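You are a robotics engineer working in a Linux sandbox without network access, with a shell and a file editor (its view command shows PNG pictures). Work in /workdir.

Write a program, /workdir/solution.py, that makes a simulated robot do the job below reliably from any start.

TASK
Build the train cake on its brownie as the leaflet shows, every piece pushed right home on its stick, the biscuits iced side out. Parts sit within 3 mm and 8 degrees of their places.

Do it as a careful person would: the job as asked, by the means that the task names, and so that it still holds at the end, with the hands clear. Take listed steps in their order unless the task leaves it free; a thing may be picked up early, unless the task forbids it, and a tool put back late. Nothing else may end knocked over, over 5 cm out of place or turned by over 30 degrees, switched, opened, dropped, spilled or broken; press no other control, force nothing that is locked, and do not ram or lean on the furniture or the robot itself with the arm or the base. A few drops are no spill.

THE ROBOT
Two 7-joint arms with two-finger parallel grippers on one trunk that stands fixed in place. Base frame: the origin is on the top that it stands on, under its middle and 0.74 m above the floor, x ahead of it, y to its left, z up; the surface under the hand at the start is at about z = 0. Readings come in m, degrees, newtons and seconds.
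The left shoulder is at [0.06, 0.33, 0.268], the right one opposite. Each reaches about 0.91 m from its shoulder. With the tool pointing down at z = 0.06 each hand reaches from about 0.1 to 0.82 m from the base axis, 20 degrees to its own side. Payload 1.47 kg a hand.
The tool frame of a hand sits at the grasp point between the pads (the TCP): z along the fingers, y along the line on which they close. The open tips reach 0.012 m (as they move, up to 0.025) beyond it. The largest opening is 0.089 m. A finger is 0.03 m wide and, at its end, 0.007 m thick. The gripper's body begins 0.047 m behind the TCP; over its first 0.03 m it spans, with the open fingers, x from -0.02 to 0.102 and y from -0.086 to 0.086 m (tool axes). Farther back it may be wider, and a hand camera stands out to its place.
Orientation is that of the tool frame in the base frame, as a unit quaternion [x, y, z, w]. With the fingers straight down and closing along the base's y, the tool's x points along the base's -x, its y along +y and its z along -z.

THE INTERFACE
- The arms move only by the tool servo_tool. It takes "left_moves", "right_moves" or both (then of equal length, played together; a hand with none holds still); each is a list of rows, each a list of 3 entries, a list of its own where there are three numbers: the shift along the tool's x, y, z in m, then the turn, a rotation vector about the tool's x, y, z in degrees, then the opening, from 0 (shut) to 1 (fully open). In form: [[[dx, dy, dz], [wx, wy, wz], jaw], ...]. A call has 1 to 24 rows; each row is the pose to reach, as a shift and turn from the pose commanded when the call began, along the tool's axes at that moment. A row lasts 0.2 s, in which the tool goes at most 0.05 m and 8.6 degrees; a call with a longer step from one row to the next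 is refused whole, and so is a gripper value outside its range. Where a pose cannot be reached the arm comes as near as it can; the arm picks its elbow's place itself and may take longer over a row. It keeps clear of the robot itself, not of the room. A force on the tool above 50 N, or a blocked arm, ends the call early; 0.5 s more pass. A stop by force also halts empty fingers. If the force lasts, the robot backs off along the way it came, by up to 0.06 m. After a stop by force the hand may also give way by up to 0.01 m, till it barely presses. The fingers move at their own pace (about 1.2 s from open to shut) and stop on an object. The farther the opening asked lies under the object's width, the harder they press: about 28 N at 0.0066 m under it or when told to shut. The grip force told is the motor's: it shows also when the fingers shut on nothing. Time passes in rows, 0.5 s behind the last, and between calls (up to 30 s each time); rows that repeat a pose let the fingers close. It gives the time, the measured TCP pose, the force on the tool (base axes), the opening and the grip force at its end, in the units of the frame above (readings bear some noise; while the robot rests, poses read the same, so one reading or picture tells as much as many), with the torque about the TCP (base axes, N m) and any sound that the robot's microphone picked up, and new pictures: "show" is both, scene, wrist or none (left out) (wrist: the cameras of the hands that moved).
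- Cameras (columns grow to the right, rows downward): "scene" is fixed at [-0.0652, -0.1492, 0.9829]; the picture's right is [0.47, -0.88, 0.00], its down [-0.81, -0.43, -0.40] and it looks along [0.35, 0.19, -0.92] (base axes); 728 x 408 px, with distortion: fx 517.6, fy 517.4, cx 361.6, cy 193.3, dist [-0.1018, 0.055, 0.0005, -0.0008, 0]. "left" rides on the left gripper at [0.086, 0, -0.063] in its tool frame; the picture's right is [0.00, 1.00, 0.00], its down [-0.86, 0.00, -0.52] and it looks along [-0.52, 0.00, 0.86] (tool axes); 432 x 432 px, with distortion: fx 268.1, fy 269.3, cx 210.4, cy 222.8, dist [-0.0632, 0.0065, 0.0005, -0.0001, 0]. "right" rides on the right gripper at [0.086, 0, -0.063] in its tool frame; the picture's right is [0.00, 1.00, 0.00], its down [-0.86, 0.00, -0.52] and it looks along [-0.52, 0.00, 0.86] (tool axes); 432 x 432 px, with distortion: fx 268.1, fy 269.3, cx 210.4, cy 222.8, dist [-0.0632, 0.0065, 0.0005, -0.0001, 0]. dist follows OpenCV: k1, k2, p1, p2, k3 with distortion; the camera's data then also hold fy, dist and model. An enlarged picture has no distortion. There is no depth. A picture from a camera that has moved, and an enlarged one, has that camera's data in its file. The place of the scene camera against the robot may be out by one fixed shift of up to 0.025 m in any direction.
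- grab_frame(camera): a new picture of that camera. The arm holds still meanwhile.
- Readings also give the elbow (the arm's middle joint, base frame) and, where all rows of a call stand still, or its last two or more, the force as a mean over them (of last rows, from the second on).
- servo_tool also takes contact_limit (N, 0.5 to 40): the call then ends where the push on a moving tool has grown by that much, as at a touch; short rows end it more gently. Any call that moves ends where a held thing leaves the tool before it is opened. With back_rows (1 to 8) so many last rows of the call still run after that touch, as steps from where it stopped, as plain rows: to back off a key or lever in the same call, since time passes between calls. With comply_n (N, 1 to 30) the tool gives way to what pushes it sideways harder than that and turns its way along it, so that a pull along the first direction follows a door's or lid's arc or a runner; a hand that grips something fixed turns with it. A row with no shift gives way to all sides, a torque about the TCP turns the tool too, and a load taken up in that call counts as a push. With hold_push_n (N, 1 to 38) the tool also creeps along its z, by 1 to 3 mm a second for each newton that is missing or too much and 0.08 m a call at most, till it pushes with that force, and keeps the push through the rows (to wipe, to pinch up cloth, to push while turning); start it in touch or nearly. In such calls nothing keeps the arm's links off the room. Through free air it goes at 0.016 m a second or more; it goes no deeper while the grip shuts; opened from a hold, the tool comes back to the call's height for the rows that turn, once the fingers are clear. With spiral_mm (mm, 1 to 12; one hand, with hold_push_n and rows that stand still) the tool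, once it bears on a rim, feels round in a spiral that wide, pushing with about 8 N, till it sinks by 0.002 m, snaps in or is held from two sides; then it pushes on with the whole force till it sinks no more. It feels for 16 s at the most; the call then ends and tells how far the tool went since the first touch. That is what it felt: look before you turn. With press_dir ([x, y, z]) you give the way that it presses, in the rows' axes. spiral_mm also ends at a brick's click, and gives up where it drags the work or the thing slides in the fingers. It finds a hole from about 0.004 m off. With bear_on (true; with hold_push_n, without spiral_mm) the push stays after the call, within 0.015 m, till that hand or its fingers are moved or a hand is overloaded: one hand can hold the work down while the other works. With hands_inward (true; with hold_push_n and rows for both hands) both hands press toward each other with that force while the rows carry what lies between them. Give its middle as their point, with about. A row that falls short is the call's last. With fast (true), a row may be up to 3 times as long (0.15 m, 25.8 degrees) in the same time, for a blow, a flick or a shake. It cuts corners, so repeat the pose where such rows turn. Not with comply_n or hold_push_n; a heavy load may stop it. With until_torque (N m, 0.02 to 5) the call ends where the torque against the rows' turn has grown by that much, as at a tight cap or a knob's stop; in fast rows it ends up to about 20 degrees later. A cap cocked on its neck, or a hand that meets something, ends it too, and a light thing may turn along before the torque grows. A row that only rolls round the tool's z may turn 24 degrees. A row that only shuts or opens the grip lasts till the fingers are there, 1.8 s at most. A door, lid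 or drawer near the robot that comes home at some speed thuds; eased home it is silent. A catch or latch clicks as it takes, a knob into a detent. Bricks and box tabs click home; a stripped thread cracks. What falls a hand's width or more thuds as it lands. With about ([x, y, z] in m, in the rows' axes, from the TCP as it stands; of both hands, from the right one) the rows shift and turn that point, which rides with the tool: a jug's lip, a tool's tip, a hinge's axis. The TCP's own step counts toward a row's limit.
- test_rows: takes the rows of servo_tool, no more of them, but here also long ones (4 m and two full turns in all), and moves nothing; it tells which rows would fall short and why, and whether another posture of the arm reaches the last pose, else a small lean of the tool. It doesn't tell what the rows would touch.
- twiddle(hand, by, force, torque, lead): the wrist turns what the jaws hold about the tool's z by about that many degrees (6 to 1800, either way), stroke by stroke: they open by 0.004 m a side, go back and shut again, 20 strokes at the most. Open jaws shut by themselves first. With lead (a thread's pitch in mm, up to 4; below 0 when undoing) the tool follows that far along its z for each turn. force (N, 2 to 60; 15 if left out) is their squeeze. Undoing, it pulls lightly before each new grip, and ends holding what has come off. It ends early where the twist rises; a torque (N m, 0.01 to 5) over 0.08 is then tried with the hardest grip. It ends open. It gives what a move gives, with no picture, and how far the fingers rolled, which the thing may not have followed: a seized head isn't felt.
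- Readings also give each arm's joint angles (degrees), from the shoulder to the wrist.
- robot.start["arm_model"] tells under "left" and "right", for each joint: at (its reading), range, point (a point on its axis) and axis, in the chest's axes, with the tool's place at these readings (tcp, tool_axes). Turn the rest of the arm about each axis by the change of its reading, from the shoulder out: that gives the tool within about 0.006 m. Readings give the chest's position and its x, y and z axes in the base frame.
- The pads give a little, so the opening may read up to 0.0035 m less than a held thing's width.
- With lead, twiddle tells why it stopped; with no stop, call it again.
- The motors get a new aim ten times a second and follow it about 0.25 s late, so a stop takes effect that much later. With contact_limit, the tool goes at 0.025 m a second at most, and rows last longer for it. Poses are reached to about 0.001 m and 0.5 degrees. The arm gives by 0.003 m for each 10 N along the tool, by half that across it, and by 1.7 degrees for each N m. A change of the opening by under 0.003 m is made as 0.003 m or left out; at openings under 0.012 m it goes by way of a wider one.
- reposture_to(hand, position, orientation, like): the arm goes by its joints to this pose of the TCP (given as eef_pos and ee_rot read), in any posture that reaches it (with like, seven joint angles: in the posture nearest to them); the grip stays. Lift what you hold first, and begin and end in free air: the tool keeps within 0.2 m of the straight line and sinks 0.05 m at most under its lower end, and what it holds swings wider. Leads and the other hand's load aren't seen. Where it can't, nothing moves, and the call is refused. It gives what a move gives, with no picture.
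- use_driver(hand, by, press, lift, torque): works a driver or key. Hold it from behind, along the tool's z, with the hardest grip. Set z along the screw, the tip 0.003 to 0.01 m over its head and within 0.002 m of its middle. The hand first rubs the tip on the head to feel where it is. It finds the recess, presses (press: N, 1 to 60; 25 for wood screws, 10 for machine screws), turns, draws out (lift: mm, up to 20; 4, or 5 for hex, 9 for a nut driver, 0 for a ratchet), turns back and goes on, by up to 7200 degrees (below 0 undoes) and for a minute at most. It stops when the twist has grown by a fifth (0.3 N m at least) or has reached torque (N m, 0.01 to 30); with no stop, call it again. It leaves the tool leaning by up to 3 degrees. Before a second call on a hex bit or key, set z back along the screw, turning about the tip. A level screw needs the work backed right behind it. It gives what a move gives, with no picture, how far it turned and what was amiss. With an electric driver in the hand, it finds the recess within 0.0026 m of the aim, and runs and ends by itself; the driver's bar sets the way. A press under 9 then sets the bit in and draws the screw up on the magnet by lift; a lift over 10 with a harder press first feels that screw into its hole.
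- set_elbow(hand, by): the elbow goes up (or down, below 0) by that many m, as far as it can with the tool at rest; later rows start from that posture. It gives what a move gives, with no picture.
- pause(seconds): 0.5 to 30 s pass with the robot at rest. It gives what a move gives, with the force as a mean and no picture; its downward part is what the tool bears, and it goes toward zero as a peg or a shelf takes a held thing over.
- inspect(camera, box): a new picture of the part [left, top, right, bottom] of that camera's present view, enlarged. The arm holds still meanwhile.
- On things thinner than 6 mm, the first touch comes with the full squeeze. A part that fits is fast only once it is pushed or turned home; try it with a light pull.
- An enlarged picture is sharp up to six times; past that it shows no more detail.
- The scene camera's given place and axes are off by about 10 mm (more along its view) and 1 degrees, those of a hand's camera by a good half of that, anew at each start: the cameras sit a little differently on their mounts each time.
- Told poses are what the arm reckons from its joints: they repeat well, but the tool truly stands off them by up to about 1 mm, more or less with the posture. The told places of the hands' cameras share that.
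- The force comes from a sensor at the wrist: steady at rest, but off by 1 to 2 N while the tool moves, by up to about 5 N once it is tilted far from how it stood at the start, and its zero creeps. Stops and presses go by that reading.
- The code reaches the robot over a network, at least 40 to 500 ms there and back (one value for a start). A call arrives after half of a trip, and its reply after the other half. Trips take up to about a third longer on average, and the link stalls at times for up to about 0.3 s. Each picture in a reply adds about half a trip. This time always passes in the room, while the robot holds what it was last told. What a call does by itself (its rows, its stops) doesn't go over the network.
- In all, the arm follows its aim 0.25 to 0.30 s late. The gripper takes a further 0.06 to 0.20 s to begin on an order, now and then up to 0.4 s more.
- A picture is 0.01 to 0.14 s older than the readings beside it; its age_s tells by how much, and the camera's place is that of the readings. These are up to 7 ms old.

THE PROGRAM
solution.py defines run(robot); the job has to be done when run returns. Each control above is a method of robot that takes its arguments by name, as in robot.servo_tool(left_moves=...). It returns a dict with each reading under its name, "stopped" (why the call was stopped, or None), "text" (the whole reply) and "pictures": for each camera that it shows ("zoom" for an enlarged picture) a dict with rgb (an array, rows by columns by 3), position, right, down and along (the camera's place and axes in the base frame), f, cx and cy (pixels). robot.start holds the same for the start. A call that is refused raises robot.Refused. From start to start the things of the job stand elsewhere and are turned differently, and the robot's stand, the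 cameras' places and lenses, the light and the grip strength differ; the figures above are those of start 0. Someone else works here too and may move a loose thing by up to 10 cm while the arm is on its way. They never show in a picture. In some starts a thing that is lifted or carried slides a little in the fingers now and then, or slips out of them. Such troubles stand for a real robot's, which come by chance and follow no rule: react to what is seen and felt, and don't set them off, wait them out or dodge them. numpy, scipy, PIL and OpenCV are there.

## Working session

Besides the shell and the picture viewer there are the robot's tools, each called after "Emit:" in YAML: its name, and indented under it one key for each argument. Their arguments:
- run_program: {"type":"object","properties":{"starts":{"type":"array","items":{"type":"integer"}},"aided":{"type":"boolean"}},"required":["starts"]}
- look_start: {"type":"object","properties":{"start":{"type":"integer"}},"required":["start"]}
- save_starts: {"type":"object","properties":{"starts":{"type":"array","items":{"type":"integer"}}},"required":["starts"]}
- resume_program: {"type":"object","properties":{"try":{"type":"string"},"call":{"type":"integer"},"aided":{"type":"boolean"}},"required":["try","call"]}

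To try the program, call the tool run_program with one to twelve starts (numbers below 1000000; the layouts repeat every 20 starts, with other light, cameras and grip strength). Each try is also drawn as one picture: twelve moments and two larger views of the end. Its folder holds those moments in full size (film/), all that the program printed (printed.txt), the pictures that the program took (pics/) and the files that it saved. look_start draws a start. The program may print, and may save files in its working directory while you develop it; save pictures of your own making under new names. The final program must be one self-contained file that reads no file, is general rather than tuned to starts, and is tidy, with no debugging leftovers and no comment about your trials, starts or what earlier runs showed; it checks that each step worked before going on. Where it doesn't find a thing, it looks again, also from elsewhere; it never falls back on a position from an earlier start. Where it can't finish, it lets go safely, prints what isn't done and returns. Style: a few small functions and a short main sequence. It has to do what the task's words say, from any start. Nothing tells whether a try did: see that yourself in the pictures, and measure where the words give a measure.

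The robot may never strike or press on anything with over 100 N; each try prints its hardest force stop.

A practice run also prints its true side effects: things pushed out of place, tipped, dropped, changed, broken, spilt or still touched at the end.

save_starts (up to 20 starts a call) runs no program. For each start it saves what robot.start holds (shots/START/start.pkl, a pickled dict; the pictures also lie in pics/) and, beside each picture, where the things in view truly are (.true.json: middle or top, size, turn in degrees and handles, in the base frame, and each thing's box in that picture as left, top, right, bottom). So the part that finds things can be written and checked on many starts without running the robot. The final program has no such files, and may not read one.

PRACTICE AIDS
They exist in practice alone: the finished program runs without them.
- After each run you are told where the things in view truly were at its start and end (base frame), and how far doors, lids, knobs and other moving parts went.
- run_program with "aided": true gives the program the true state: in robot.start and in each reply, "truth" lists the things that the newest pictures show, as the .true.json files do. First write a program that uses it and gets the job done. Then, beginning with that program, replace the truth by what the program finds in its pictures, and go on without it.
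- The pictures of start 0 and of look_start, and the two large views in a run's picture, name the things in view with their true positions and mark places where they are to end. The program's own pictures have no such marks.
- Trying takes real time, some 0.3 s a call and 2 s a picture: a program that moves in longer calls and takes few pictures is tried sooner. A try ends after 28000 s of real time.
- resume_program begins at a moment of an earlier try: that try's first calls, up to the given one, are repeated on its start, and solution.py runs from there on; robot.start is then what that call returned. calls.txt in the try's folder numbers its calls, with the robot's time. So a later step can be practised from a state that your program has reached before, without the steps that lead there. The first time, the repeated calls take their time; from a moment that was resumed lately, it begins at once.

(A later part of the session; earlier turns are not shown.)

```bash
cd /workdir && cat src/a_geometry.py src/d_arm.py src/e_scene.py
```

```text
"""Builds the train cake: finds each piece with the hand cameras, pushes it home on its stick and checks it."""
import collections
import contextlib
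import functools
import itertools

import cv2
import numpy as np
from scipy.spatial.transform import Rotation

MM = 0.001
FULL_OPENING = 0.0888
CAMERA = np.array([0.086, 0, -0.063])  # in the tool's frame
EX, EY, EZ = np.eye(3)


# ---------------------------------------------------------------- poses and solids

def unit(v):
    return v / np.maximum(np.linalg.norm(v, axis=-1, keepdims=True), 1e-12)


def across(axis):
    """Two unit vectors square to an axis and to each other."""
    u = unit(np.cross(axis, EZ if abs(axis[2]) < 0.9 else EX))
    return u, np.cross(axis, u)


def pose(position, axes=np.eye(3)):
    T = np.eye(4)
    T[:3, :3], T[:3, 3] = axes, position
    return T


def shift(*mm):
    return pose(np.ravel(mm) * MM)


def turn(axis, degrees):
    return pose(0, Rotation.from_rotvec(axis * np.radians(degrees)).as_matrix())


def lifted(T, height):
    return pose(EZ * height) @ T


def upright(T):
    """The pose set flat on the table."""
    return pose(T[:3, 3] * [1, 1, 0]) @ turn(EZ, np.degrees(np.arctan2(T[1, 0], T[0, 0])))


def apply(T, points):
    return points @ T[:3, :3].T + T[:3, 3]


def rotvec(axes):
    return Rotation.from_matrix(axes).as_rotvec()


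def apart(A, B):
    """How far two poses lie apart, in m and degrees."""
    cosine = (np.trace(A[:3, :3].T @ B[:3, :3]) - 1) / 2
    return np.linalg.norm(A[:3, 3] - B[:3, 3]), np.degrees(np.arccos(np.clip(cosine, -1, 1)))


def spaced(length, step):
    """Fractions that spread points evenly along a length."""
    n = max(2, round(length / step))
    return (np.arange(n)[:, None] + 0.5) / n


inv = np.linalg.inv


class Shape:
    """Painted boxes and cones, given in mm, with points along their edges. A smooth shape shows its outline only."""

    def __init__(self, step, smooth=False):
        self.step, self.smooth, self.boxes, self.cones, self.edges = step * MM, smooth, [], [], []
        self.low, self.high = np.full(3, np.inf), np.full(3, -np.inf)

    def grow(self, low, high):
        self.low, self.high = np.minimum(self.low, low), np.maximum(self.high, high)
        self.centre, self.radius = (self.low + self.high) / 2, np.linalg.norm(self.high - self.low) / 2

    def box(self, a, b, paint):
        low, high = np.minimum(a, b) * MM, np.maximum(a, b) * MM
        self.boxes.append((low, high, paint))
        self.grow(low, high)
        size = high - low
        for axis in np.flatnonzero(size > 2.1 * MM):
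            ends = [{0} if i == axis else {0, 1} if size[i] > 1.2 * MM else {0.5} for i in range(3)]
            t = spaced(size[axis], self.step)
            for corner in itertools.product(*ends):
                self.edges.append((low + (corner + t * np.eye(3)[axis]) * size, np.eye(3)[axis] + 0 * t))

    def lathe(self, origin, axis, profile, paint, rims=()):
        """A body of revolution from (height, radius) pairs; rims are the pairs that show as an edge."""
        origin, profile = np.array(origin) * MM, np.array(profile) * MM
        for (h0, r0), (h1, r1) in zip(profile, profile[1:]):
            self.cones.append((origin + h0 * axis, axis, h1 - h0, r0, r1, paint))
        for h, r in profile:
            self.grow(origin + h * axis - r * (1 - abs(axis)), origin + h * axis + r * (1 - abs(axis)))
        u, v = across(axis)
        for h, r in profile[list(rims)]:
            t = 2 * np.pi * spaced(max(2 * np.pi * r, 10 * self.step), self.step)
            self.edges.append((origin + h * axis + r * (np.cos(t) * u + np.sin(t) * v), np.cos(t) * v - np.sin(t) * u))

    def outline(self, eye):
        """Points and directions of all edges and of the cones' silhouettes, as seen from eye."""
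        edges = list(self.edges)
        for origin, axis, length, r0, r1, _ in self.cones:
            height = (eye - origin) @ axis
            out = eye - origin - height * axis
            c = (r0 + (r1 - r0) * height / length) / max(np.linalg.norm(out), 1e-9)
            if length > 1.4 * MM and abs(c) < 0.98:
                t = spaced(length, self.step)
                for sign in (1, -1):
                    side = c * unit(out) + sign * np.sqrt(1 - c * c) * np.cross(axis, unit(out))
                    run = length * axis + (r1 - r0) * side
                    edges.append((origin + r0 * side + t * run, unit(run) + 0 * t))
        return [np.concatenate(part) for part in zip(*edges)]

    def cast(self, eye, rays):
        """For each ray from eye: how many of its lengths away it first meets the shape, and the paint there."""
        depth, paints = np.full(len(rays), np.inf), np.full(len(rays), '', 'U8')

        def meet(t, hit, paint):
            hit = hit & (t > 0) & (t < depth)
            depth[hit], paints[hit] = t[hit], paint

        with np.errstate(all='ignore'):
            for low, high, paint in self.boxes:
                a, b = (low - eye)[:, None] / rays.T, (high - eye)[:, None] / rays.T
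                near, far = np.minimum(a, b), np.maximum(a, b)
                near = np.maximum(np.maximum(near[0], near[1]), near[2])
                meet(near, (near < far[0]) & (near < far[1]) & (near < far[2]), paint)
            squared = (rays * rays).sum(1)
            for origin, axis, length, r0, r1, paint in self.cones:
                eye_h, ray_h, slope = (eye - origin) @ axis, rays @ axis, (r1 - r0) / length
                out, eye_r = eye - origin - eye_h * axis, r0 + slope * eye_h
                a, b, c = squared - ray_h ** 2, rays @ out, out @ out
                A, B = a - (slope * ray_h) ** 2, b - eye_r * slope * ray_h
                t = (-B - np.sqrt(B * B - A * (c - eye_r ** 2))) / A
                meet(t, abs(eye_h + t * ray_h - length / 2) <= length / 2, paint)
                for h, r in ((0, r0), (length, r1)):
                    t = (h - eye_h) / ray_h
                    meet(t, (a * t + 2 * b) * t + c <= r * r, paint)
        return depth, paints

    def distance(self, points):
        """How far points lie outside the shape (below 0: inside). Mere markings are left out."""
        def outside(*beyond):
            return np.sqrt(sum(np.maximum(b, 0) ** 2 for b in beyond)) + np.minimum(np.maximum.reduce(beyond), 0)

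        found = [outside(*(abs(points - (low + high) / 2) - (high - low) / 2).T)
                 for low, high, _ in self.boxes if min(high - low) > 1.1 * MM]
        for origin, axis, length, r0, r1, _ in self.cones:
            if length > 1.1 * MM:
                h = (points - origin) @ axis
                r = np.sqrt(np.maximum(((points - origin) ** 2).sum(1) - h * h, 0))
                found.append(outside(abs(h - length / 2) - length / 2, r - np.interp(h, (0, length), (r0, r1))))
        return np.minimum.reduce(found)


# ---------------------------------------------------------------- the arms

class Trouble(Exception):
    """A step did not go as planned."""


class Moved(Trouble):
    """A thing is no longer where it was seen."""


def hand_pose(position, azimuth, tilt=0):
    """Fingers down, the camera on the side of the azimuth, the hand leaning toward it by tilt."""
    return pose(position) @ turn(EZ, azimuth) @ turn(EY, tilt) @ turn(EX, 180)


def between(A, B, step):
    """Poses on the straight way from A to B, close enough together to be rows."""
    distance, degrees = apart(A, B)
    n = int(max(distance / step, degrees / 8)) + 1
    spin = rotvec(A[:3, :3].T @ B[:3, :3])
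    return [pose(A[:3, 3] + (B - A)[:3, 3] * t, A[:3, :3] @ Rotation.from_rotvec(spin * t).as_matrix())
            for t in np.arange(1, n + 1) / n]


class Arm:
    """One arm with its camera. It may carry a load: a thing, held at a pose in the tool's frame."""

    def __init__(self, robot, side):
        self.robot, self.side, self.read = robot, side, robot.start
        self.column = np.array(robot.start['arm_model'][side]['point'][0]) * [1, 1, 0]
        self.sign = np.sign(self.column[1])
        self.aim, self.jaw = self.T, float(self.get('opening'))
        self.lens = robot.start['pictures'][side]
        self.mount = inv(self.T) @ camera_pose(self.lens)
        self.eye, self.balance = np.eye(4), None
        self.load, self.held, self.width, self.refused = None, None, None, []
        self.parking = hand_pose(self.column + [0.15, self.sign * 0.32, 0.3], self.sign * 60)

    def call(self, control, **arguments):
        try:
            return getattr(self.robot, control)(**arguments)
        except self.robot.Refused as refusal:
            raise Trouble(str(refusal))

    def get(self, name):
        return np.array(self.read[f'{self.side}_{name}'])

    @property
    def T(self):
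        return pose(self.get('eef_pos'), Rotation.from_quat(self.get('ee_rot')).as_matrix())

    @property
    def gripping(self):
        return self.get('grasp_force') > 0.6

    def bulk(self):
        """Points on the hand and its load in the tool's frame, with their margins."""
        points, margins = hand_points(self.jaw)
        if self.load is None:
            return points, margins
        extra = self.load.at(self.held).points[::4]
        return np.r_[points, extra], np.r_[margins, np.full(len(extra), MM)]

    def strain(self, poses):
        """A rough measure of how awkward each tool pose is for this arm; infinite where it is of no use."""
        x, z, position = poses[..., :3, 0], poses[..., :3, 2], poses[..., :3, 3]
        lean = np.degrees(np.arccos(np.clip(-z[..., 2], -1, 1)))
        out = (position - 0.247 * z - self.column)[..., :2]
        side = (x + x[..., 2:] * (z - EZ) / (1.001 - z[..., 2:]))[..., :2]
        roll = np.degrees(np.arccos(np.clip((unit(side) * unit(out)).sum(-1), -1, 1)))
        out = np.linalg.norm(out, axis=-1)
        strain = (lean / 25) ** 2 + (roll / 125) ** 6 + (np.maximum(0.21 - out, 0) / 0.019) ** 2 + (out / 0.6) ** 4
        berth = np.linalg.norm((position - self.column * [1, -1, 1])[..., :2], axis=-1)
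        strain += (np.maximum(0.27 - berth, 0) / 0.025) ** 2
        useless = (lean > 72) | (roll > 165) | (out < 0.17) | (out > 0.72) | (berth < 0.2)
        for T in self.refused:
            useless |= (np.linalg.norm(position - T[:3, 3], axis=-1) < 0.025) & (x @ T[:3, 0] + z @ T[:3, 2] > 1.985)
        return np.where(useless, np.inf, strain)

    def bearing(self, position):
        x, y, _ = position - self.column
        return turn(EZ, np.degrees(np.arctan2(y, x)))

    def wrist(self, T):
        """The tool's lean and roll as seen from the arm's column; the last joint ends at a half turn of roll."""
        axes = (self.bearing(T[:3, 3]).T @ T)[:3, :3]
        lean = unit(np.cross(-EZ, axes[:, 2])) * np.arccos(np.clip(-axes[2, 2], -1, 1))
        x, y, _ = Rotation.from_rotvec(-lean).apply(axes[:, 0])
        return np.append(lean, np.degrees(np.arctan2(y, x)))

    def route(self, A, B, height):
        """Up from A, across at that height, keeping off the arm's own column, and down to B."""
        ends = np.array([np.r_[T[:2, 3] - self.column[:2], max(T[2, 3], height), self.wrist(T)] for T in (A, B)])
        nearest = min(0.3, *np.hypot(ends[:, 0], ends[:, 1]))
        way = []
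        for q in np.linspace(*ends, 7):
            q[:2] *= max(1, nearest / np.hypot(*q[:2]))
            lean = pose(0, Rotation.from_rotvec(q[3:6]).as_matrix())
            way.append(pose(self.column + q[:3]) @ self.bearing(self.column + q[:3]) @ lean @ hand_pose(0, q[6]))
        return way + [B]

    def rows(self, way):
        rows, last = [], np.zeros(3)
        for S in inv(self.aim) @ np.array(way):
            spin = np.degrees(rotvec(S[:3, :3]))
            last = min(spin, spin - 360 * unit(spin), key=lambda same: np.linalg.norm(same - last))
            rows.append([S[:3, 3].tolist(), last.tolist(), min(self.jaw / FULL_OPENING, 1)])
        return {f'{self.side}_moves': rows}

    def reaches(self, way):
        return 'fall short' not in self.call('test_rows', **self.rows(way))['text']

    def send(self, poses, **options):
        self.read = self.call('servo_tool', **self.rows(poses), **options)
        distance, degrees = apart(self.T, poses[-1])
        stopped = self.read['stopped'] or ('the arm fell short' if distance > 0.008 or degrees > 4 else None)
        self.aim = self.T if stopped else poses[-1]
        if self.load:
            self.load.T = self.T @ self.held
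        return stopped

    def move(self, *way, step=None, **options):
        """Goes through the poses and comes to rest. A soft load that only seems to have left is carried on."""
        step = step or (0.025 if self.load else 0.04)
        poses = [T for A, B in zip((self.aim,) + way, way) for T in between(A, B, step)] + [way[-1]] * 2
        for _ in range(len(poses) + 5):
            part, poses = poses[:24], poses[24:]
            stopped = self.send(part, **options)
            if stopped and 'left the tool' in stopped and (self.load is None or self.gripping):
                poses = part[np.argmin([np.dot(apart(self.T, T), (400, 1)) for T in part]):] + poses
            elif stopped or not poses:
                break
        if stopped:
            self.refused += [way[-1]] * ('fell short' in stopped)
            raise Trouble(stopped)

    def set_jaw(self, opening):
        self.jaw = min(opening, FULL_OPENING)
        self.send([self.aim])

    def rest(self):
        self.read = self.call('pause', seconds=0.5)

    def look(self, thing=None):
        """A view from the hand's camera; if a thing is given, enlarged round it."""
        if thing is None:
            picture = self.call('grab_frame', camera=self.side)['pictures'][self.side]
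        else:
            size, f = self.lens['rgb'].shape[0], self.lens['f']
            x, y, depth = apply(inv(self.T @ self.mount @ self.eye), thing.centre)
            half = int(np.clip(f * (thing.shape.radius + 0.015) / depth, size / 10, size / 2))
            u, v = np.clip([self.lens['cx'] + f * x / depth, self.lens['cy'] + f * y / depth], half, size - half)
            box = [int(u) - half, int(v) - half, int(u) + half, int(v) + half]
            picture = self.call('inspect', camera=self.side, box=box)['pictures']['zoom']
        if self.balance is None:
            self.balance = white_balance(picture)
        hand = [Thing(hand_shape(float(self.get('opening'))), self.T)]
        if self.load not in (None, thing):
            hand.append(self.load.at(self.load.T))
        return View(picture, self.eye, self.balance, hand)

    def viewpoint(self, target, azimuth, tilt, distance):
        """The tool pose that shows the target in the part of the picture which the fingers leave free."""
        T = hand_pose(0, azimuth, tilt)
        return pose(target - apply(T @ self.mount, unit(np.array([0, -0.23, 1])) * distance)) @ T


# ---------------------------------------------------------------- what stands where

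SURE, CLEAR = 0.42, 0.6  # the merits from which a find is believed, and from which no better one is looked for


def clearance(poses, bulk, things, enough=0.03, fatal=0):
    """How near (m, between fatal and enough) the bulk comes to the table and the things at these tool poses."""
    poses, (points, margins) = np.array(poses), bulk
    points = (points @ poses[:, :3, :3].transpose(0, 2, 1) + poses[:, None, :3, 3]).reshape(-1, 3)
    margins = np.tile(margins, len(poses))
    least, squares = min(enough, (points[:, 2] - margins).min()), (points * points).sum(1)
    for thing in things:
        shape, centre = thing.shape, thing.centre
        near = np.flatnonzero(squares - 2 * points @ centre + centre @ centre < (shape.radius + margins + least) ** 2)
        local = apply(inv(thing.T), points[near])
        inside = (abs(local - shape.centre) - (shape.high - shape.low) / 2).max(1) < margins[near] + least
        if least > fatal and inside.any():
            least = min(least, (shape.distance(local[inside]) - margins[near[inside]]).min())
    return least


class Scene:
    """The two arms and all things on the table. The train is the brownie, followed by the pieces on it."""

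    def __init__(self, robot):
        self.arms = [Arm(robot, 'left'), Arm(robot, 'right')]
        self.fixed, self.loose, self.train = [Thing(stand_shape(), LEVEL)], [], []

    def others(self, *but):
        but += tuple(arm.load for arm in self.arms)
        return [thing for thing in self.train + self.loose + self.fixed if thing not in but]

    def holder(self, piece):
        return next((arm for arm in self.arms if arm.load is piece), None)

    def put(self, thing, T):
        """Notes a thing's place; the brownie takes its pieces along."""
        for piece in self.train[1:] if thing.kind is CHASSIS else []:
            piece.T = T @ inv(thing.T) @ piece.T
        thing.T = T

    def way(self, arm, T):
        """A way for the hand to a pose, high enough to pass over everything."""
        bulk = arm.bulk()
        for height in (0.19, 0.22, 0.25, 0.28, 0.31, 0.34, 0.37):
            way = arm.route(arm.aim, T, height)
            lowest = min(apply(pose_, bulk[0])[:, 2].min() for pose_ in way[:-1])
            if lowest > 0.168 and clearance(way[1:-2], bulk, self.fixed[1:]) > 0.02:
                break
        return way

    def make_room(self, arm=None):
        """Parks all other arms."""
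        for other in self.arms:
            if other is not arm and apart(other.aim, other.parking)[0] > 0.05:
                other.move(*self.way(other, other.parking))

    def rise(self, arm):
        """Lifts a hand over everything, slanting outward if the robot's own body is in the way."""
        for x, y in ((0, 0), (70, 0), (0, 70 * arm.sign), (70, 70 * arm.sign)):
            T = shift(x, y, max(0, 200 - arm.aim[2, 3] / MM)) @ arm.aim
            clear = x == y == 0 or clearance(between(arm.aim, T, 0.02), arm.bulk(), self.others()) > 0
            if clear and arm.reaches([T]):
                return arm.move(T)

    def reaches(self, arm, *poses):
        self.make_room(arm)
        if arm.reaches(self.way(arm, poses[0]) + list(poses[1:])):
            return True
        arm.refused.append(poses[-1])
        return False

    def travel(self, arm, T):
        self.make_room(arm)
        arm.move(*self.way(arm, T))

    def glance(self, arm, target, azimuth, tilt, distance):
        """A view of the target from as near to that viewpoint as the arm gets."""
        with contextlib.suppress(Trouble):
            self.travel(arm, arm.viewpoint(np.array(target), arm.sign * azimuth, tilt, distance))
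        return arm.look()

    def circle(self, target, distance, count, thing=None):
        """Brings a hand to a few viewpoints round the target, well apart, and yields its arm at each."""
        arms = [arm for arm in self.arms if arm.load] or sorted(self.arms, key=lambda arm: -arm.sign * target[1])
        taken, others = [], self.others(thing) if thing else []
        for arm in arms:
            poses = np.array([arm.viewpoint(target, azimuth, tilt, distance)
                              for azimuth in range(0, 360, 20) for tilt in (18, 0)])
            for strain, T in sorted(zip(arm.strain(poses) + [0, 3] * 18, poses), key=lambda option: option[0]):
                eye = (T @ arm.mount)[:3, 3]
                ray = (target - eye)[None]
                if (len(taken) < count and strain < np.inf and all(unit(ray) @ other < 0.72 for other in taken)
                        and all(other.cast(eye, ray)[0] > 0.93 for other in others)
                        and clearance([T, lifted(T, 0.05)], arm.bulk(), self.others()) > 0.02 and self.reaches(arm, T)):
                    taken.append(unit(ray)[0])
                    self.travel(arm, T)
                    yield arm
            if len(taken) > 1:
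                break

    def sweep(self):
        """Views of the whole table."""
        return [arm.look() for y in (0.42, 0.15, -0.15, -0.42) for x in (0.24, 0.45)
                for arm in self.circle(np.array([x, y, 0.02]), 0.37, 2)]

    def calibrate(self, arm):
        """Finds the brownie, and from several views of it how the camera truly sits on the hand."""
        for y in (0, 0.08, -0.08, 0.18, -0.18, 0):
            views = [self.glance(arm, [0.29, y, 0], 0, 5, 0.4)]
            brownie, merit = search_brownie(views, [])
            if merit < SURE:
                continue
            target = brownie.centre * [1, 1, 0.4]
            views += [self.glance(arm, target, *angles, 0.32) for angles in ((-100, 5), (-45, -35), (10, 20), (75, 5))]
            brownie, _ = fit(brownie, views, [], (20, 20, 2, 0.5, 0.5, 10), (10, 8, 6, 4, 3), calibrate=True)
            brownie = brownie.at(upright(refine(brownie, views, [])[0].T))
            brownie, quality = fit(brownie, views, [], (20, 20, 2, 0.5, 0.5, 10), (3, 2, 1.5, 1, 0.7), calibrate=True)
            note('calibrated', arm.side, quality, brownie, (inv(views[0].told) @ views[0].T)[:3, 3] * 1e3)
            if quality > 0.5:
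                arm.eye, self.train = inv(views[0].told) @ views[0].T, [brownie]
                return views
        raise Trouble('the brownie is not to be seen')

    def survey(self, kinds):
        """Finds the brownie, the leaflet, the boards and all pieces."""
        views = []
        for arm in self.arms:
            views += self.calibrate(arm)
            views += [self.glance(arm, [x, arm.sign * y, 0], azimuth, 14, 0.37) for x, y, azimuth in
                      ((0.27, 0.19, 0), (0.38, 0.29, -90), (0.33, 0.36, -15), (0.38, 0.27, 80))]
        leaflet, merit = search(LEAFLET, views, self.others())
        if merit < 0.33:
            views += [self.glance(self.arms[1], [0.48, y, 0.05], -20, -45, 0.4) for y in (0, -0.2)]
            leaflet, merit = search(LEAFLET, views, self.others())
        if merit > 0.33:
            sheet = Thing(leaflet_shape(), leaflet.T)
            self.fixed.append(fit(sheet, views, self.others(), (10, 10, 2, 1, 1, 5), (12, 8, 5, 3, 2, 1))[0])
        note('leaflet', merit, leaflet)
        swept = False
        for kind in sorted(kinds, key=PLAINEST_FIRST.index):
            piece, merit = search(kind, views, self.others())
            if merit < SURE and not swept:
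                views, swept = views + self.sweep(), True
                piece, merit = search(kind, views, self.others())
            note('found', kind.name, merit, piece)
            if piece is None:
                raise Trouble(f'no {kind.name} is to be seen')
            if kind is LARGE:
                board, quality = find_board(piece, views, self.others() + [piece])
                self.fixed += [board] * int(quality > 0.25)
                note('board', quality, board)
            self.loose.append(piece)

    def recheck(self, thing, views):
        """Corrects a thing's place from the views; tells whether it is there."""
        others = self.others(thing)
        found, merit = refine(thing, views, others)
        if merit < CLEAR and thing.kind is not CHASSIS:
            found, merit = max((found, merit), search(thing.kind, views, others, thing.heart[:2], (0.04, 0.04), CLEAR),
                               key=lambda find: find[1])
        note('  recheck', thing.kind.name, merit, found, thing)
        if merit > SURE and not found.overlaps([other for other in self.loose if other is not thing]) and (
                thing.kind is not BOILER or right_way_round(found, views, others) > 0.15):
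            self.put(thing, found.T)
            return True
        return False

    def locate(self, thing):
        """Looks at a thing from nearby. If it is gone, looks round its last place, then over the whole table.

        Returns wide views of its surroundings.
        """
        phantoms, brownie = [], thing.kind is CHASSIS
        for attempt in range(4):
            pairs = [(arm.look(), arm.look(thing)) for arm in self.circle(thing.centre, 0.33 if brownie else 0.25, 2 + attempt // 2, thing)]
            if self.recheck(thing, [close for _, close in pairs]):
                return [wide for wide, _ in pairs]
            phantoms += [thing.at(thing.T)] * (attempt > 0)
            others, middle = self.others(thing, *self.train * brownie) + phantoms, thing.centre
            views = self.sweep() if attempt == 1 else [arm.look() for arm in self.circle(middle, 0.38, 3)]
            found, merit = (search_brownie(views, others) if brownie else search(thing.kind, views, others)
                            if attempt == 1 else search(thing.kind, views, others, middle[:2], (0.18, 0.18)))
            note('  search', thing.kind.name, merit, found)
            if merit > 0.3:
                self.put(thing, found.T)
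        raise Trouble(f'the {thing.kind.name} is not to be seen')

    def confirm(self, thing, view):
        """A thing's place, slightly corrected from one view. Raises Moved if it should show there and doesn't."""
        others = self.others(thing)
        shown = view.shows(thing.points, others)
        if shown.mean() < 0.4 and shown.sum() < 300:
            return thing.T
        found, quality = fit(thing, [view], others, (1.5, 1.5, 1, 1.5, 1.5, 2), (4, 3, 2, 1.2, 0.7))
        note('  confirm', thing.kind.name, quality, found, thing)
        if quality < 0.3 or apart(found.T, thing.T)[0] > 5 * MM:
            dump(view, [found], others)
            raise Moved(f'the {thing.kind.name} has been moved')
        return found.T

    def locate_with_neighbours(self, piece):
        """Locates a piece, and any thing that should show near it but has been moved."""
        views = self.locate(piece)
        for thing in self.train[:1] + self.loose:
            view = max(views, key=lambda view: view.shows(thing.points[::7], self.others(thing)).mean())
            try:
                if np.linalg.norm(thing.centre - piece.centre) < thing.shape.radius + 0.2:
                    self.confirm(thing, view)
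            except Moved:
                self.locate(thing)
```

```bash
cd /workdir && cat src/f_plan.py src/g_job.py
```

```text
# ---------------------------------------------------------------- choosing how to hold a piece

Plan = collections.namedtuple('Plan', 'arm grasp places')


class Stop:
    """Where a piece is taken or left: poses that are equally good, and the straight way out along an axis.

    The fingers open there by gap (mm), and may reach under the piece by so many mm. A piece that is in the hand
    already has its grasp, and is allowed some slack.
    """

    def __init__(self, scene, piece, places, gap, under, axis=EZ, travel=0):
        holder = scene.holder(piece)
        self.arms, self.slack = ([holder], 2 * MM) if holder else (scene.arms, 0)
        self.grasps = [Grasp(inv(holder.held), holder.width, 0)] if holder else piece.kind.grasps
        self.piece, self.places, self.obstacles = piece, np.array(places), scene.others(piece)
        self.gap, self.axis, self.travel = gap * MM, axis, travel * MM
        self.poses = self.places @ np.array([grasp.T for grasp in self.grasps])[:, None]
        self.crowds = np.full(self.poses.shape[:2], -1.0)
        floors = (self.places[:, 2, :3] @ piece.at(LEVEL).points.T).min(1) - under * MM + self.places[:, 2, 3]
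        tips = np.array([[[x, y * grasp.width / MM, finger_reach(grasp.width / MM)] for x in (-15, 15) for y in (-0.5, 0.5)]
                         for grasp in self.grasps]) * MM
        lowest = np.einsum('gpi,gti->gpt', self.poses[..., 2, :3], tips).min(2) + self.poses[..., 2, 3]
        self.crowds[lowest < floors - self.slack] = np.inf

    def path(self, T):
        """The tool's poses: clear of the stick with the piece, clear of the piece without it, and at the place."""
        return pose(self.axis * (self.travel + 5 * MM)) @ T, T @ shift(0, 0, -45), T

    def crowding(self, g, p):
        """A cost for how near the hand comes to other things on its ways in and out; infinite if it touches."""
        out, back, T = self.path(self.poses[g, p])
        width = self.grasps[g].width
        empty, shut = hand_points(width + self.gap), hand_points(width - 2 * MM * self.piece.kind.soft)
        sliding = [T @ shift(0, 0, -mm) for mm in (9, 18, 30)]
        if not self.slack and clearance([T] + sliding, empty, [self.piece.at(self.places[p])], enough=MM) <= 0:
            return np.inf
        least = np.inf
        for bulk, poses in ((empty, [T]), (shut, [T]), (empty, sliding + [lifted(back, h) for h in (0, 0.04, 0.1)]),
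                            (shut, [lifted(out, h) for h in (0, 0.012, 0.03, 0.06, 0.11)])):
            least = min(least, clearance(poses, bulk, self.obstacles, enough=8 * MM, fatal=-self.slack))
            if least < -self.slack:
                return np.inf
        return 3 * np.exp(-least / (1.5 * MM)) + 8 * self.blind(T, self.places[p])

    def blind(self, T, place):
        """Whether other things hide from the camera the hole that a piece's own stick goes into."""
        eye, hole = apply(T, CAMERA), apply(place, self.travel * EZ + np.array([[15, 0, -16], [-15, 0, -16]]) * MM)
        return self.piece.kind.pegged and self.travel > 0 and any(
            thing.cast(eye, hole - eye)[0].min() < 1 for thing in self.obstacles)


def choose(scene, *stops):
    """The easiest arm and grasp that serve at all stops, with the piece's place at each; None if there is none."""
    arms, grasps_ = stops[0].arms, stops[0].grasps
    base, reached, strains = np.array([grasp.cost for grasp in grasps_]), set(), None
    for _ in range(7000):
        strains = strains or [np.array([arm.strain(stop.poses) for arm in arms]) for stop in stops]
        costs = [strain + np.maximum(stop.crowds, 0) for strain, stop in zip(strains, stops)]
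        totals = base + sum(cost.min(2) for cost in costs)
        a, g = np.unravel_index(totals.argmin(), totals.shape)
        if totals[a, g] == np.inf:
            break
        picks = [(stop, cost[a, g].argmin()) for stop, cost in zip(stops, costs)]
        unseen = [(stop, p) for stop, p in picks if stop.crowds[g, p] < 0]
        untried = [(stop, p) for stop, p in picks if (a, g, stop, p) not in reached]
        if unseen:
            stop, p = unseen[-1]
            stop.crowds[g, p] = stop.crowding(g, p)
        elif untried:
            stop, p = untried[-1]
            out, back, T = stop.path(stop.poses[g, p])
            if scene.reaches(arms[a], lifted(out, 0.03), out, back, T):
                reached.add((a, g, stop, p))
            else:
                note('  refused', arms[a].side, T)
                strains = None
        else:
            note('plan', arms[a].side, totals[a, g], 'grasp', base[g], 'strain', [s[a, g, p] for s, (_, p) in zip(strains, picks)],
                 'crowd', [stop.crowds[g, p] for stop, p in picks], 'checks', _, *[stop.poses[g, p] for stop, p in picks])
            return Plan(arms[a], grasps_[g], [stop.places[p] for stop, p in picks])
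    note('no plan', len(stops), _)
    return None


def taking(scene, piece):
    return Stop(scene, piece, piece.kind.alike(piece.T), 11, 0)


def seating(scene, piece, step, short=0):
    """The piece on its stick, so many mm short of its seat."""
    seat = step.base(scene).T @ step.seat @ shift(0, 0, short)
    return Stop(scene, piece, piece.kind.alike(seat), 6, 30, seat[:3, 2], step.travel - short)


def roomy_spots(scene, piece):
    """Three level spots, on the boards or the bare table, with much room round them."""
    def room(free):
        return cv2.distanceTransform(np.pad(free, 1).astype(np.uint8), cv2.DIST_L2, 5)[1:-1, 1:-1] * step

    step, eye, spots = 5 * MM, np.array([0.35, 0, 50]), []
    floor = np.stack(np.meshgrid(np.arange(0.2, 0.56, step), np.arange(-0.52, 0.52, step), [0]), -1)[:, :, 0]
    depths = [thing.cast(eye, floor.reshape(-1, 3) - eye)[0] for thing in scene.others(piece)]
    heights = np.maximum(1 - np.min(depths, axis=0), 0).reshape(floor.shape[:2]) * eye[2]
    floor[..., 2] = (heights > 4 * MM) * 8 * MM
    level = np.maximum(room(heights < 4 * MM), room(abs(heights - 8 * MM) < 3 * MM)) > piece.shape.radius
    merit = level * np.minimum(room(heights < 11 * MM), 0.09) - 0.06 * np.linalg.norm(floor - piece.centre, axis=2)
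    for _ in range(3):
        spots.append(floor.reshape(-1, 3)[merit.argmax()])
        merit[np.linalg.norm(floor - spots[-1], axis=2) < 0.05] = -1
    return spots


def laying(scene, piece, rest, yaws):
    """The piece just above a roomy spot, to rest there in that way, at one of the yaws."""
    rest = pose([0, 0, 6 * MM - piece.at(rest).points[:, 2].min()] - piece.at(rest).centre * [1, 1, 0]) @ rest
    places = [T for spot in roomy_spots(scene, piece) for yaw in yaws
              for T in piece.kind.alike(pose(spot) @ turn(EZ, yaw) @ rest, 180)]
    return Stop(scene, piece, places, 6, 6)


def choose_laying(scene, piece, *before):
    """A plan that ends with the piece laid down: in its usual way if it can be, and so that a hand gets at either end."""
    ways = itertools.product(piece.kind.rests, ((90, -90), (60, 120, -60, -120)))
    return next(filter(None, (choose(scene, *before, laying(scene, piece, *way)) for way in ways)), None)


# ---------------------------------------------------------------- taking and leaving a piece

def grip(arm, piece, width):
    """Closes the fingers on a piece: firmly on a hard one, little by little on a soft one."""
    for under in piece.kind.squeezes:
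        arm.set_jaw(width - under * MM)
        arm.rest()
        note('  grip', under, arm.get('opening') * 1e3, arm.get('grasp_force'))
        if arm.get('grasp_force') > 2.4:
            arm.load, arm.held, arm.width = piece, inv(arm.T) @ piece.T, width
            arm.held[1, 3] -= apply(arm.held, piece.kind.heart)[1]
            return
    arm.set_jaw(width + 11 * MM)
    raise Trouble(f'the fingers found no {piece.kind.name}')


def release(arm):
    """Opens the fingers and draws them back from the piece."""
    arm.load = None
    arm.set_jaw(arm.width + 6 * MM)
    arm.move(arm.aim @ shift(0, 0, -45), step=0.01)


def come_down(scene, arm, T, thing):
    """Brings the hand to a pose near a thing, unless the thing is seen from above to have been moved."""
    *way, _ = scene.way(arm, T)
    if apart(arm.aim, T)[0] > 0.06:
        scene.make_room(arm)
        arm.move(*way)
        scene.confirm(thing, arm.look(thing))
        arm.move(T, step=0.02)
    else:
        scene.travel(arm, T)


def close_in(arm, T):
    """Slides the open fingers round a piece. If their tips meet the ground just before, they stay a little higher."""
    try:
        arm.move(T @ shift(0, 0, -30), T, step=0.005, contact_limit=5)
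    except Trouble:
        note('  touched', (arm.T - T)[:3, 3] * 1e3, arm.get('contact_force'))
        if apart(arm.T, T)[0] > 3 * MM:
            raise
        arm.move(lifted(arm.T, MM))


def take(scene, arm, piece, grasp):
    """Brings the hand over a piece, makes sure that it is still there, and grips it."""
    arm.set_jaw(grasp.width + 11 * MM)
    come_down(scene, arm, piece.T @ grasp.T @ shift(0, 0, -45), piece)
    view = arm.look(piece)
    piece.T, arm.aim = scene.confirm(piece, view), arm.T
    dump(view, [piece], scene.others(piece))
    try:
        close_in(arm, piece.T @ grasp.T)
        grip(arm, piece, grasp.width)
    except Trouble:
        arm.refused.append(piece.T @ grasp.T)
        arm.move(arm.aim @ shift(0, 0, -45), step=0.01)
        raise


def sight_load(scene, arm):
    """Sees how the piece sits in the fingers, where it may have slid."""
    piece, closing = arm.load, arm.held[1, :3]
    squash = pose(0, np.eye(3) - piece.kind.soft * max(0, 1 - arm.get('opening') / arm.width) * np.outer(closing, closing))
    views, axes, finds = [arm.look(piece)], arm.T[:3, :3], []
    slides = [(0, 0, 0, 1.5), (0, 0, 0, 4), (0, 0, 0, 8), (0, 4, 0, 3), (0, 9, 0, 5), (7, 0, 0, 5), (-7, 0, 0, 5),
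              (0, -6, 0, 5), (0, 0, 12, 4), (0, 0, -12, 4), (0, 0, 28, 6), (0, 0, -28, 6)]
    for x, z, angle, reach in slides:
        pads = arm.T @ shift(0, 0, 18)
        guess = piece.at(pads @ shift(x, 0, z) @ turn(EY, angle) @ inv(pads) @ arm.T @ arm.held @ squash)
        finds.append(fit(guess, views, scene.others(), (3, 0.5, 3, 2, 8, 2), np.geomspace(reach, 0.5, 6), axes))
        if finds[-1][1] > 0.88:
            break
    found, quality = max(finds, key=lambda find: find[1] + 0.04 * (find is finds[0]))
    note('  in hand', quality, len(finds), Thing(piece.shape, inv(arm.T) @ found.T @ inv(squash)), piece.at(arm.held), arm.get('grasp_force'))
    dump(views[0], [found])
    if quality < 0.25 or not arm.gripping:
        raise Trouble(f'the {piece.kind.name} is not to be seen in the fingers')
    piece.T = found.T @ inv(squash)
    arm.held = inv(arm.T) @ piece.T
    if piece.kind.pegged and (quality < 0.6 or steepness(inv(arm.held)) > 0.87):
        raise Trouble(f'the stick of the {piece.kind.name} is not to be seen')


def pick_up(scene, piece, plan):
    piece.T = plan.places[0]
    take(scene, plan.arm, piece, plan.grasp)
    plan.arm.move(lifted(plan.arm.aim, 0.035), step=0.005)
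    sight_load(scene, plan.arm)


def feel_along(arm, home, axis, start, end, limit):
    """Slides the load along the axis from start to end, in mm before the tool pose home, till it meets limit (N).

    It gives way to what pushes it sideways. Returns how far out it stopped.
    """
    arm.rest()
    idle, give, out = arm.get('contact_force'), np.zeros(3), start
    while out > end:
        out = max(end, out - (1.5 if out < 3.5 else min(out - 3, 3 if start - out < 11 else 20)))
        for _ in range(3):
            arm.move(pose(axis * out * MM + give) @ home)
            force = arm.get('contact_force') - idle
            push = force @ axis
            sideways = force - push * axis
            give += sideways * 0.25 * MM * (np.linalg.norm(sideways) > 1)
            note('    out', out, 'push', push, 'side', sideways, 'g', arm.get('grasp_force'), (arm.T - arm.aim)[:3, 3] * 1e3)
            if push < limit or np.linalg.norm(sideways) < max(1.5, 0.5 * push):
                break
        if push > limit:
            break
    note('  felt to', out)
    return out


def lay_down(scene, arm):
    """Lays the load down where there is room, if possible in the way from which it is best taken."""
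    piece = arm.load
    if plan := choose_laying(scene, piece):
        home = plan.places[0] @ inv(arm.held)
    else:
        spot = roomy_spots(scene, piece)[0]
        home = hand_pose(0, np.degrees(rotvec(arm.bearing(spot)[:3, :3])[2]))
        home = pose(spot + [0, 0, 0.006 - apply(home, arm.bulk()[0])[:, 2].min()]) @ home
    scene.travel(arm, lifted(home, 0.04))
    arm.move(lifted(home, 0.006), step=0.005, contact_limit=5)
    feel_along(arm, lifted(home, -0.006), EZ, 12, -6, 1.2)
    release(arm)


def free_hands(scene):
    """After trouble: lays down what a hand still holds, and notes where a lost piece will have fallen."""
    for arm in scene.arms:
        with contextlib.suppress(Trouble):
            if arm.load and arm.gripping:
                lay_down(scene, arm)
        with contextlib.suppress(Trouble):
            if arm.load and not arm.gripping:
                arm.load.T = pose(arm.load.centre * [1, 1, 0]) @ arm.load.kind.rests[0]
                release(arm)
            scene.rise(arm)


# ---------------------------------------------------------------- the job

HOME = 1.5  # how far (mm) a piece may seem to stand off its seat


class Step:
    """A piece's seat on the brownie or the boiler (mm). It slides on against its own z, over a travel (mm).

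    Let go of so many mm short of the seat, it still stays on.
    """

    def __init__(self, name, kind, on, position, attitude, travel, short):
        self.name, self.kind, self.on, self.seat = name, kind, on, shift(position) @ attitude
        self.travel, self.shorts = travel, (0, short)

    def base(self, scene):
        return next(thing for thing in scene.train if thing.kind is self.on)


STEPS = [Step('front right wheel', SMALL, CHASSIS, (47, -42.7, 36.4), turn(EX, 90), 16.3, 8),
         Step('rear right wheel', LARGE, CHASSIS, (-57, -42.7, 42.4), turn(EX, 90), 16.3, 8),
         Step('front left wheel', SMALL, CHASSIS, (47, 42.7, 36.4), turn(EX, -90), 16.3, 8),
         Step('rear left wheel', LARGE, CHASSIS, (-57, 42.7, 42.4), turn(EX, -90), 16.3, 8),
         Step('right buffer', RING, CHASSIS, (91.1, -21, 38.1), turn(EY, 90), 19.4, 9.5),
         Step('left buffer', RING, CHASSIS, (91.1, 21, 38.1), turn(EY, 90), 19.4, 9.5),
         Step('boiler', BOILER, CHASSIS, (25, 0, 80.2), LEVEL, 22.4, 10),
         Step('boiler door', BISCUIT, BOILER, (56.8, 0, 2), turn(EY, 90), 16, 8),
         Step('cab', CAB, CHASSIS, (-60, 0, 56), LEVEL, 81.4, 10),
         Step('roof', ROOF, CHASSIS, (-60, 0, 124.3), LEVEL, 13.5, 6),
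         Step('dome', GUMDROP, BOILER, (-27, 0, 25.8), LEVEL, 20, 12),
         Step('funnel', FUNNEL, BOILER, (27, 0, 26), LEVEL, 20, 12)]

BOILER_SEAT = next(step.seat for step in STEPS if step.kind is BOILER)


def sight_base(scene, base, views):
    """Corrects the place of the brownie or the boiler from views of it; tells whether it is still there."""
    guess = base if base.kind is CHASSIS else base.at(scene.train[0].T @ BOILER_SEAT)
    found, quality = fit(guess, views, scene.others(base), (2, 2, 0.7, 0.2, 0.2, 1.5), (5, 3, 2, 1.2, 0.7), base.T[:3, :3])
    note('  base', quality, found, guess)
    dump(views[0], [found], scene.others(base))
    if quality > 0.35:
        scene.put(base, found.T)
    return quality > 0.35


def line_up(scene, arm, step):
    """Brings the load before the tip of its stick. Gives the piece's seat, and how far short (mm) the hand must stop."""
    base = step.base(scene)
    for _ in range(5):
        for short in step.shorts:
            stop = seating(scene, arm.load, step, short)
            if plan := choose(scene, stop):
                break
        else:
            break
        place = inv(base.T) @ plan.places[0]
        planned = stop.path(base.T @ place @ inv(arm.held))[0]
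        try:
            come_down(scene, arm, lifted(planned, 0.03), scene.train[0])
            sight_load(scene, arm)
            if not sight_base(scene, base, [arm.look(base)]):
                raise Moved(f'the {base.kind.name} has been moved')
        except Moved:
            scene.locate(scene.train[0])
            continue
        before = stop.path(base.T @ place @ inv(arm.held))[0]
        distance, degrees = apart(before, planned)
        if distance < 6 * MM and degrees < 6:
            arm.aim = arm.T
            arm.move(lifted(before, 0.03), before, step=0.005, contact_limit=5)
            return pose(-stop.axis * short * MM) @ base.T @ place, short
    raise Trouble(f'the {step.name} cannot be lined up')


def slide_on(scene, arm, step, home, axis, short):
    """Slides the load along its stick; tells whether it went on. A piece that can swivel is watched for a miss."""
    start, entered, held = step.travel + 5, step.travel - 6, arm.held
    try:
        if arm.load.kind.pegged:
            out = feel_along(arm, home, axis, start, entered, 2.3)
            sight_load(scene, arm)
            distance, degrees = apart(arm.held, held)
            if out > entered or distance > 4 * MM or degrees > 14:
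                return False
            start = entered
        return feel_along(arm, home, axis, start, short or -3, 2.3) < step.travel - 7
    except Trouble:
        if arm.gripping:
            arm.move(pose(axis * (step.travel + 5) * MM) @ home, step=0.004)
            raise
        return True


def push_on(scene, arm, step):
    """Puts the load on its stick, and lets go of it once it is as far on as the hand can bring it."""
    base, piece, start = step.base(scene), arm.load, step.travel + 5
    for _ in range(3):
        seat, short = line_up(scene, arm, step)
        seat = inv(base.T) @ seat
        sight_load(scene, arm)
        sight_base(scene, base, [arm.look(base)])
        home, axis, arm.aim = base.T @ seat @ inv(arm.held), (base.T @ step.seat)[:3, 2], arm.T
        arm.move(pose(axis * start * MM) @ home)
        if slide_on(scene, arm, step, home, axis, short):
            scene.loose.remove(piece)
            scene.train.append(piece)
            return release(arm)
        arm.move(pose(axis * start * MM) @ home, step=0.004)
    raise Trouble(f'the {step.name} does not go on')


def push_home(scene, piece, step, gap):
    """Grips a piece that stands off its seat by gap (mm) anew, and pushes it home."""
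    plan = choose(scene, seating(scene, piece, step))
    if plan is None:
        raise Trouble(f'the {step.name} cannot be reached')
    axis = (step.base(scene).T @ step.seat)[:3, 2]
    piece.T = pose(axis * gap * MM) @ plan.places[0]
    take(scene, plan.arm, piece, plan.grasp)
    try:
        feel_along(plan.arm, pose(-axis * gap * MM) @ plan.arm.aim, axis, gap, -3, 3.2)
    finally:
        release(plan.arm)


def standing_off(scene, piece, step, views, least):
    """How far (mm) a piece stands off its seat; infinite unless the least share of its edges shows it on its stick."""
    seat, others, finds = step.base(scene).T @ step.seat, scene.others(piece), []
    place = min(piece.kind.alike(seat), key=lambda T: apart(T, piece.T)[1])
    for gap, reach in ((0, 1.5), (0, 4), (4, 4), (8, 4), (12, 4)):
        guess = piece.at(pose(seat[:3, 2] * gap * MM) @ place)
        finds.append(fit(guess, views, others, (0.7, 0.7, 4, 3, 3, 2), np.geomspace(reach, 0.6, 5), seat[:3, :3]))
        if finds[-1][1] > 0.85:
            break
    found, quality = max(finds, key=lambda find: find[1])
    note('  seated', step.name, quality, len(finds), inv(place) @ found.T)
    dump(views[0], [found], others)
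    if quality < least:
        return np.inf
    piece.T = found.T
    return (inv(seat) @ found.T)[2, 3] / MM


def check_seat(scene, piece, step):
    """How far (mm) a piece stands off its seat: seen from where a hand is, and from better places if in doubt."""
    base, arm = step.base(scene), min(scene.arms, key=lambda arm: apart(arm.T, piece.T)[0])
    sight_base(scene, base, [arm.look(base)])
    gap = standing_off(scene, piece, step, [arm.look(piece)], 0.55)
    if gap > HOME:
        wide, close = zip(*[(arm.look(base), arm.look(piece)) for arm in scene.circle(piece.centre, 0.25, 2, piece)])
        if not sight_base(scene, base, wide):
            scene.locate(scene.train[0])
            raise Trouble('the brownie has been moved')
        gap = standing_off(scene, piece, step, close, 0.7 if piece.kind is GUMDROP else 0.45)
    return gap


def move_aside(scene, piece, start):
    """Lays a piece down at a roomy spot, if a hand can take it; tells whether it could."""
    if plan := choose_laying(scene, piece, start):
        pick_up(scene, piece, plan)
        lay_down(scene, plan.arm)
    return plan is not None


def bring(scene, piece, step):
    """Puts a piece on its stick. Where no grasp serves for that, it lays the piece, or what is in the way, elsewhere."""
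    scene.locate_with_neighbours(piece)
    start, end = taking(scene, piece), seating(scene, piece, step)
    if plan := choose(scene, start, end) or choose(scene, start, seating(scene, piece, step, step.shorts[1])):
        pick_up(scene, piece, plan)
        return push_on(scene, plan.arm, step)
    seat_free = choose(scene, end)
    if not (seat_free and move_aside(scene, piece, start)):
        crowded = piece.centre if seat_free else end.places[0, :3, 3]
        neighbour = min(set(scene.loose) - {piece}, key=lambda thing: thing.distance(crowded[None])[0], default=piece)
        scene.locate(neighbour)
        move_aside(scene, neighbour, taking(scene, neighbour))


def mount(scene, piece, step):
    """Works on a step till its piece is seen to be home."""
    for _ in range(8):
        try:
            if piece in scene.loose:
                bring(scene, piece, step)
            if piece in scene.train:
                gap = check_seat(scene, piece, step)
                if gap <= HOME:
                    return
                if gap < np.inf:
                    push_home(scene, piece, step, gap)
                else:
                    scene.train.remove(piece)
                    scene.loose.append(piece)
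        except Trouble as trouble:
            note('TROUBLE', trouble)
            free_hands(scene)
    raise Trouble(f'the {step.name} could not be put on')


def allot(scene):
    """The piece for each step: of two alike, the nearer one."""
    pieces = {}
    for step in STEPS:
        spare = [piece for piece in scene.loose if piece.kind is step.kind and piece not in pieces.values()]
        pieces[step] = min(spare, key=lambda piece: apart(piece.T, scene.train[0].T @ step.seat)[0])
    return pieces


def unseated(scene, pieces):
    """Looks at the train from both sides; gives the steps whose pieces do not seem to be home."""
    brownie = scene.train[0]
    views = [scene.glance(arm, brownie.centre, azimuth, 25, 0.3) for arm in scene.arms for azimuth in (40, 110)]
    sight_base(scene, brownie, views)
    return [step for step, piece in pieces.items() if standing_off(scene, piece, step, views, 0.35) > 2]


def run(robot):
    scene, todo = Scene(robot), list(STEPS)
    try:
        scene.survey([step.kind for step in STEPS])
        pieces = allot(scene)
        for final in (False, True):
            while todo:
                note('=====', todo[0].name, scene.arms[0].read['time'], scene.arms[1].read['time'])
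                mount(scene, pieces[todo[0]], todo[0])
                todo.pop(0)
            todo = [] if final else unseated(scene, pieces)
    except Trouble as trouble:
        print(f'Stopped: {trouble}. Not done: {", ".join(step.name for step in todo)}.')
    with contextlib.suppress(Trouble):
        free_hands(scene)
        scene.make_room()
```

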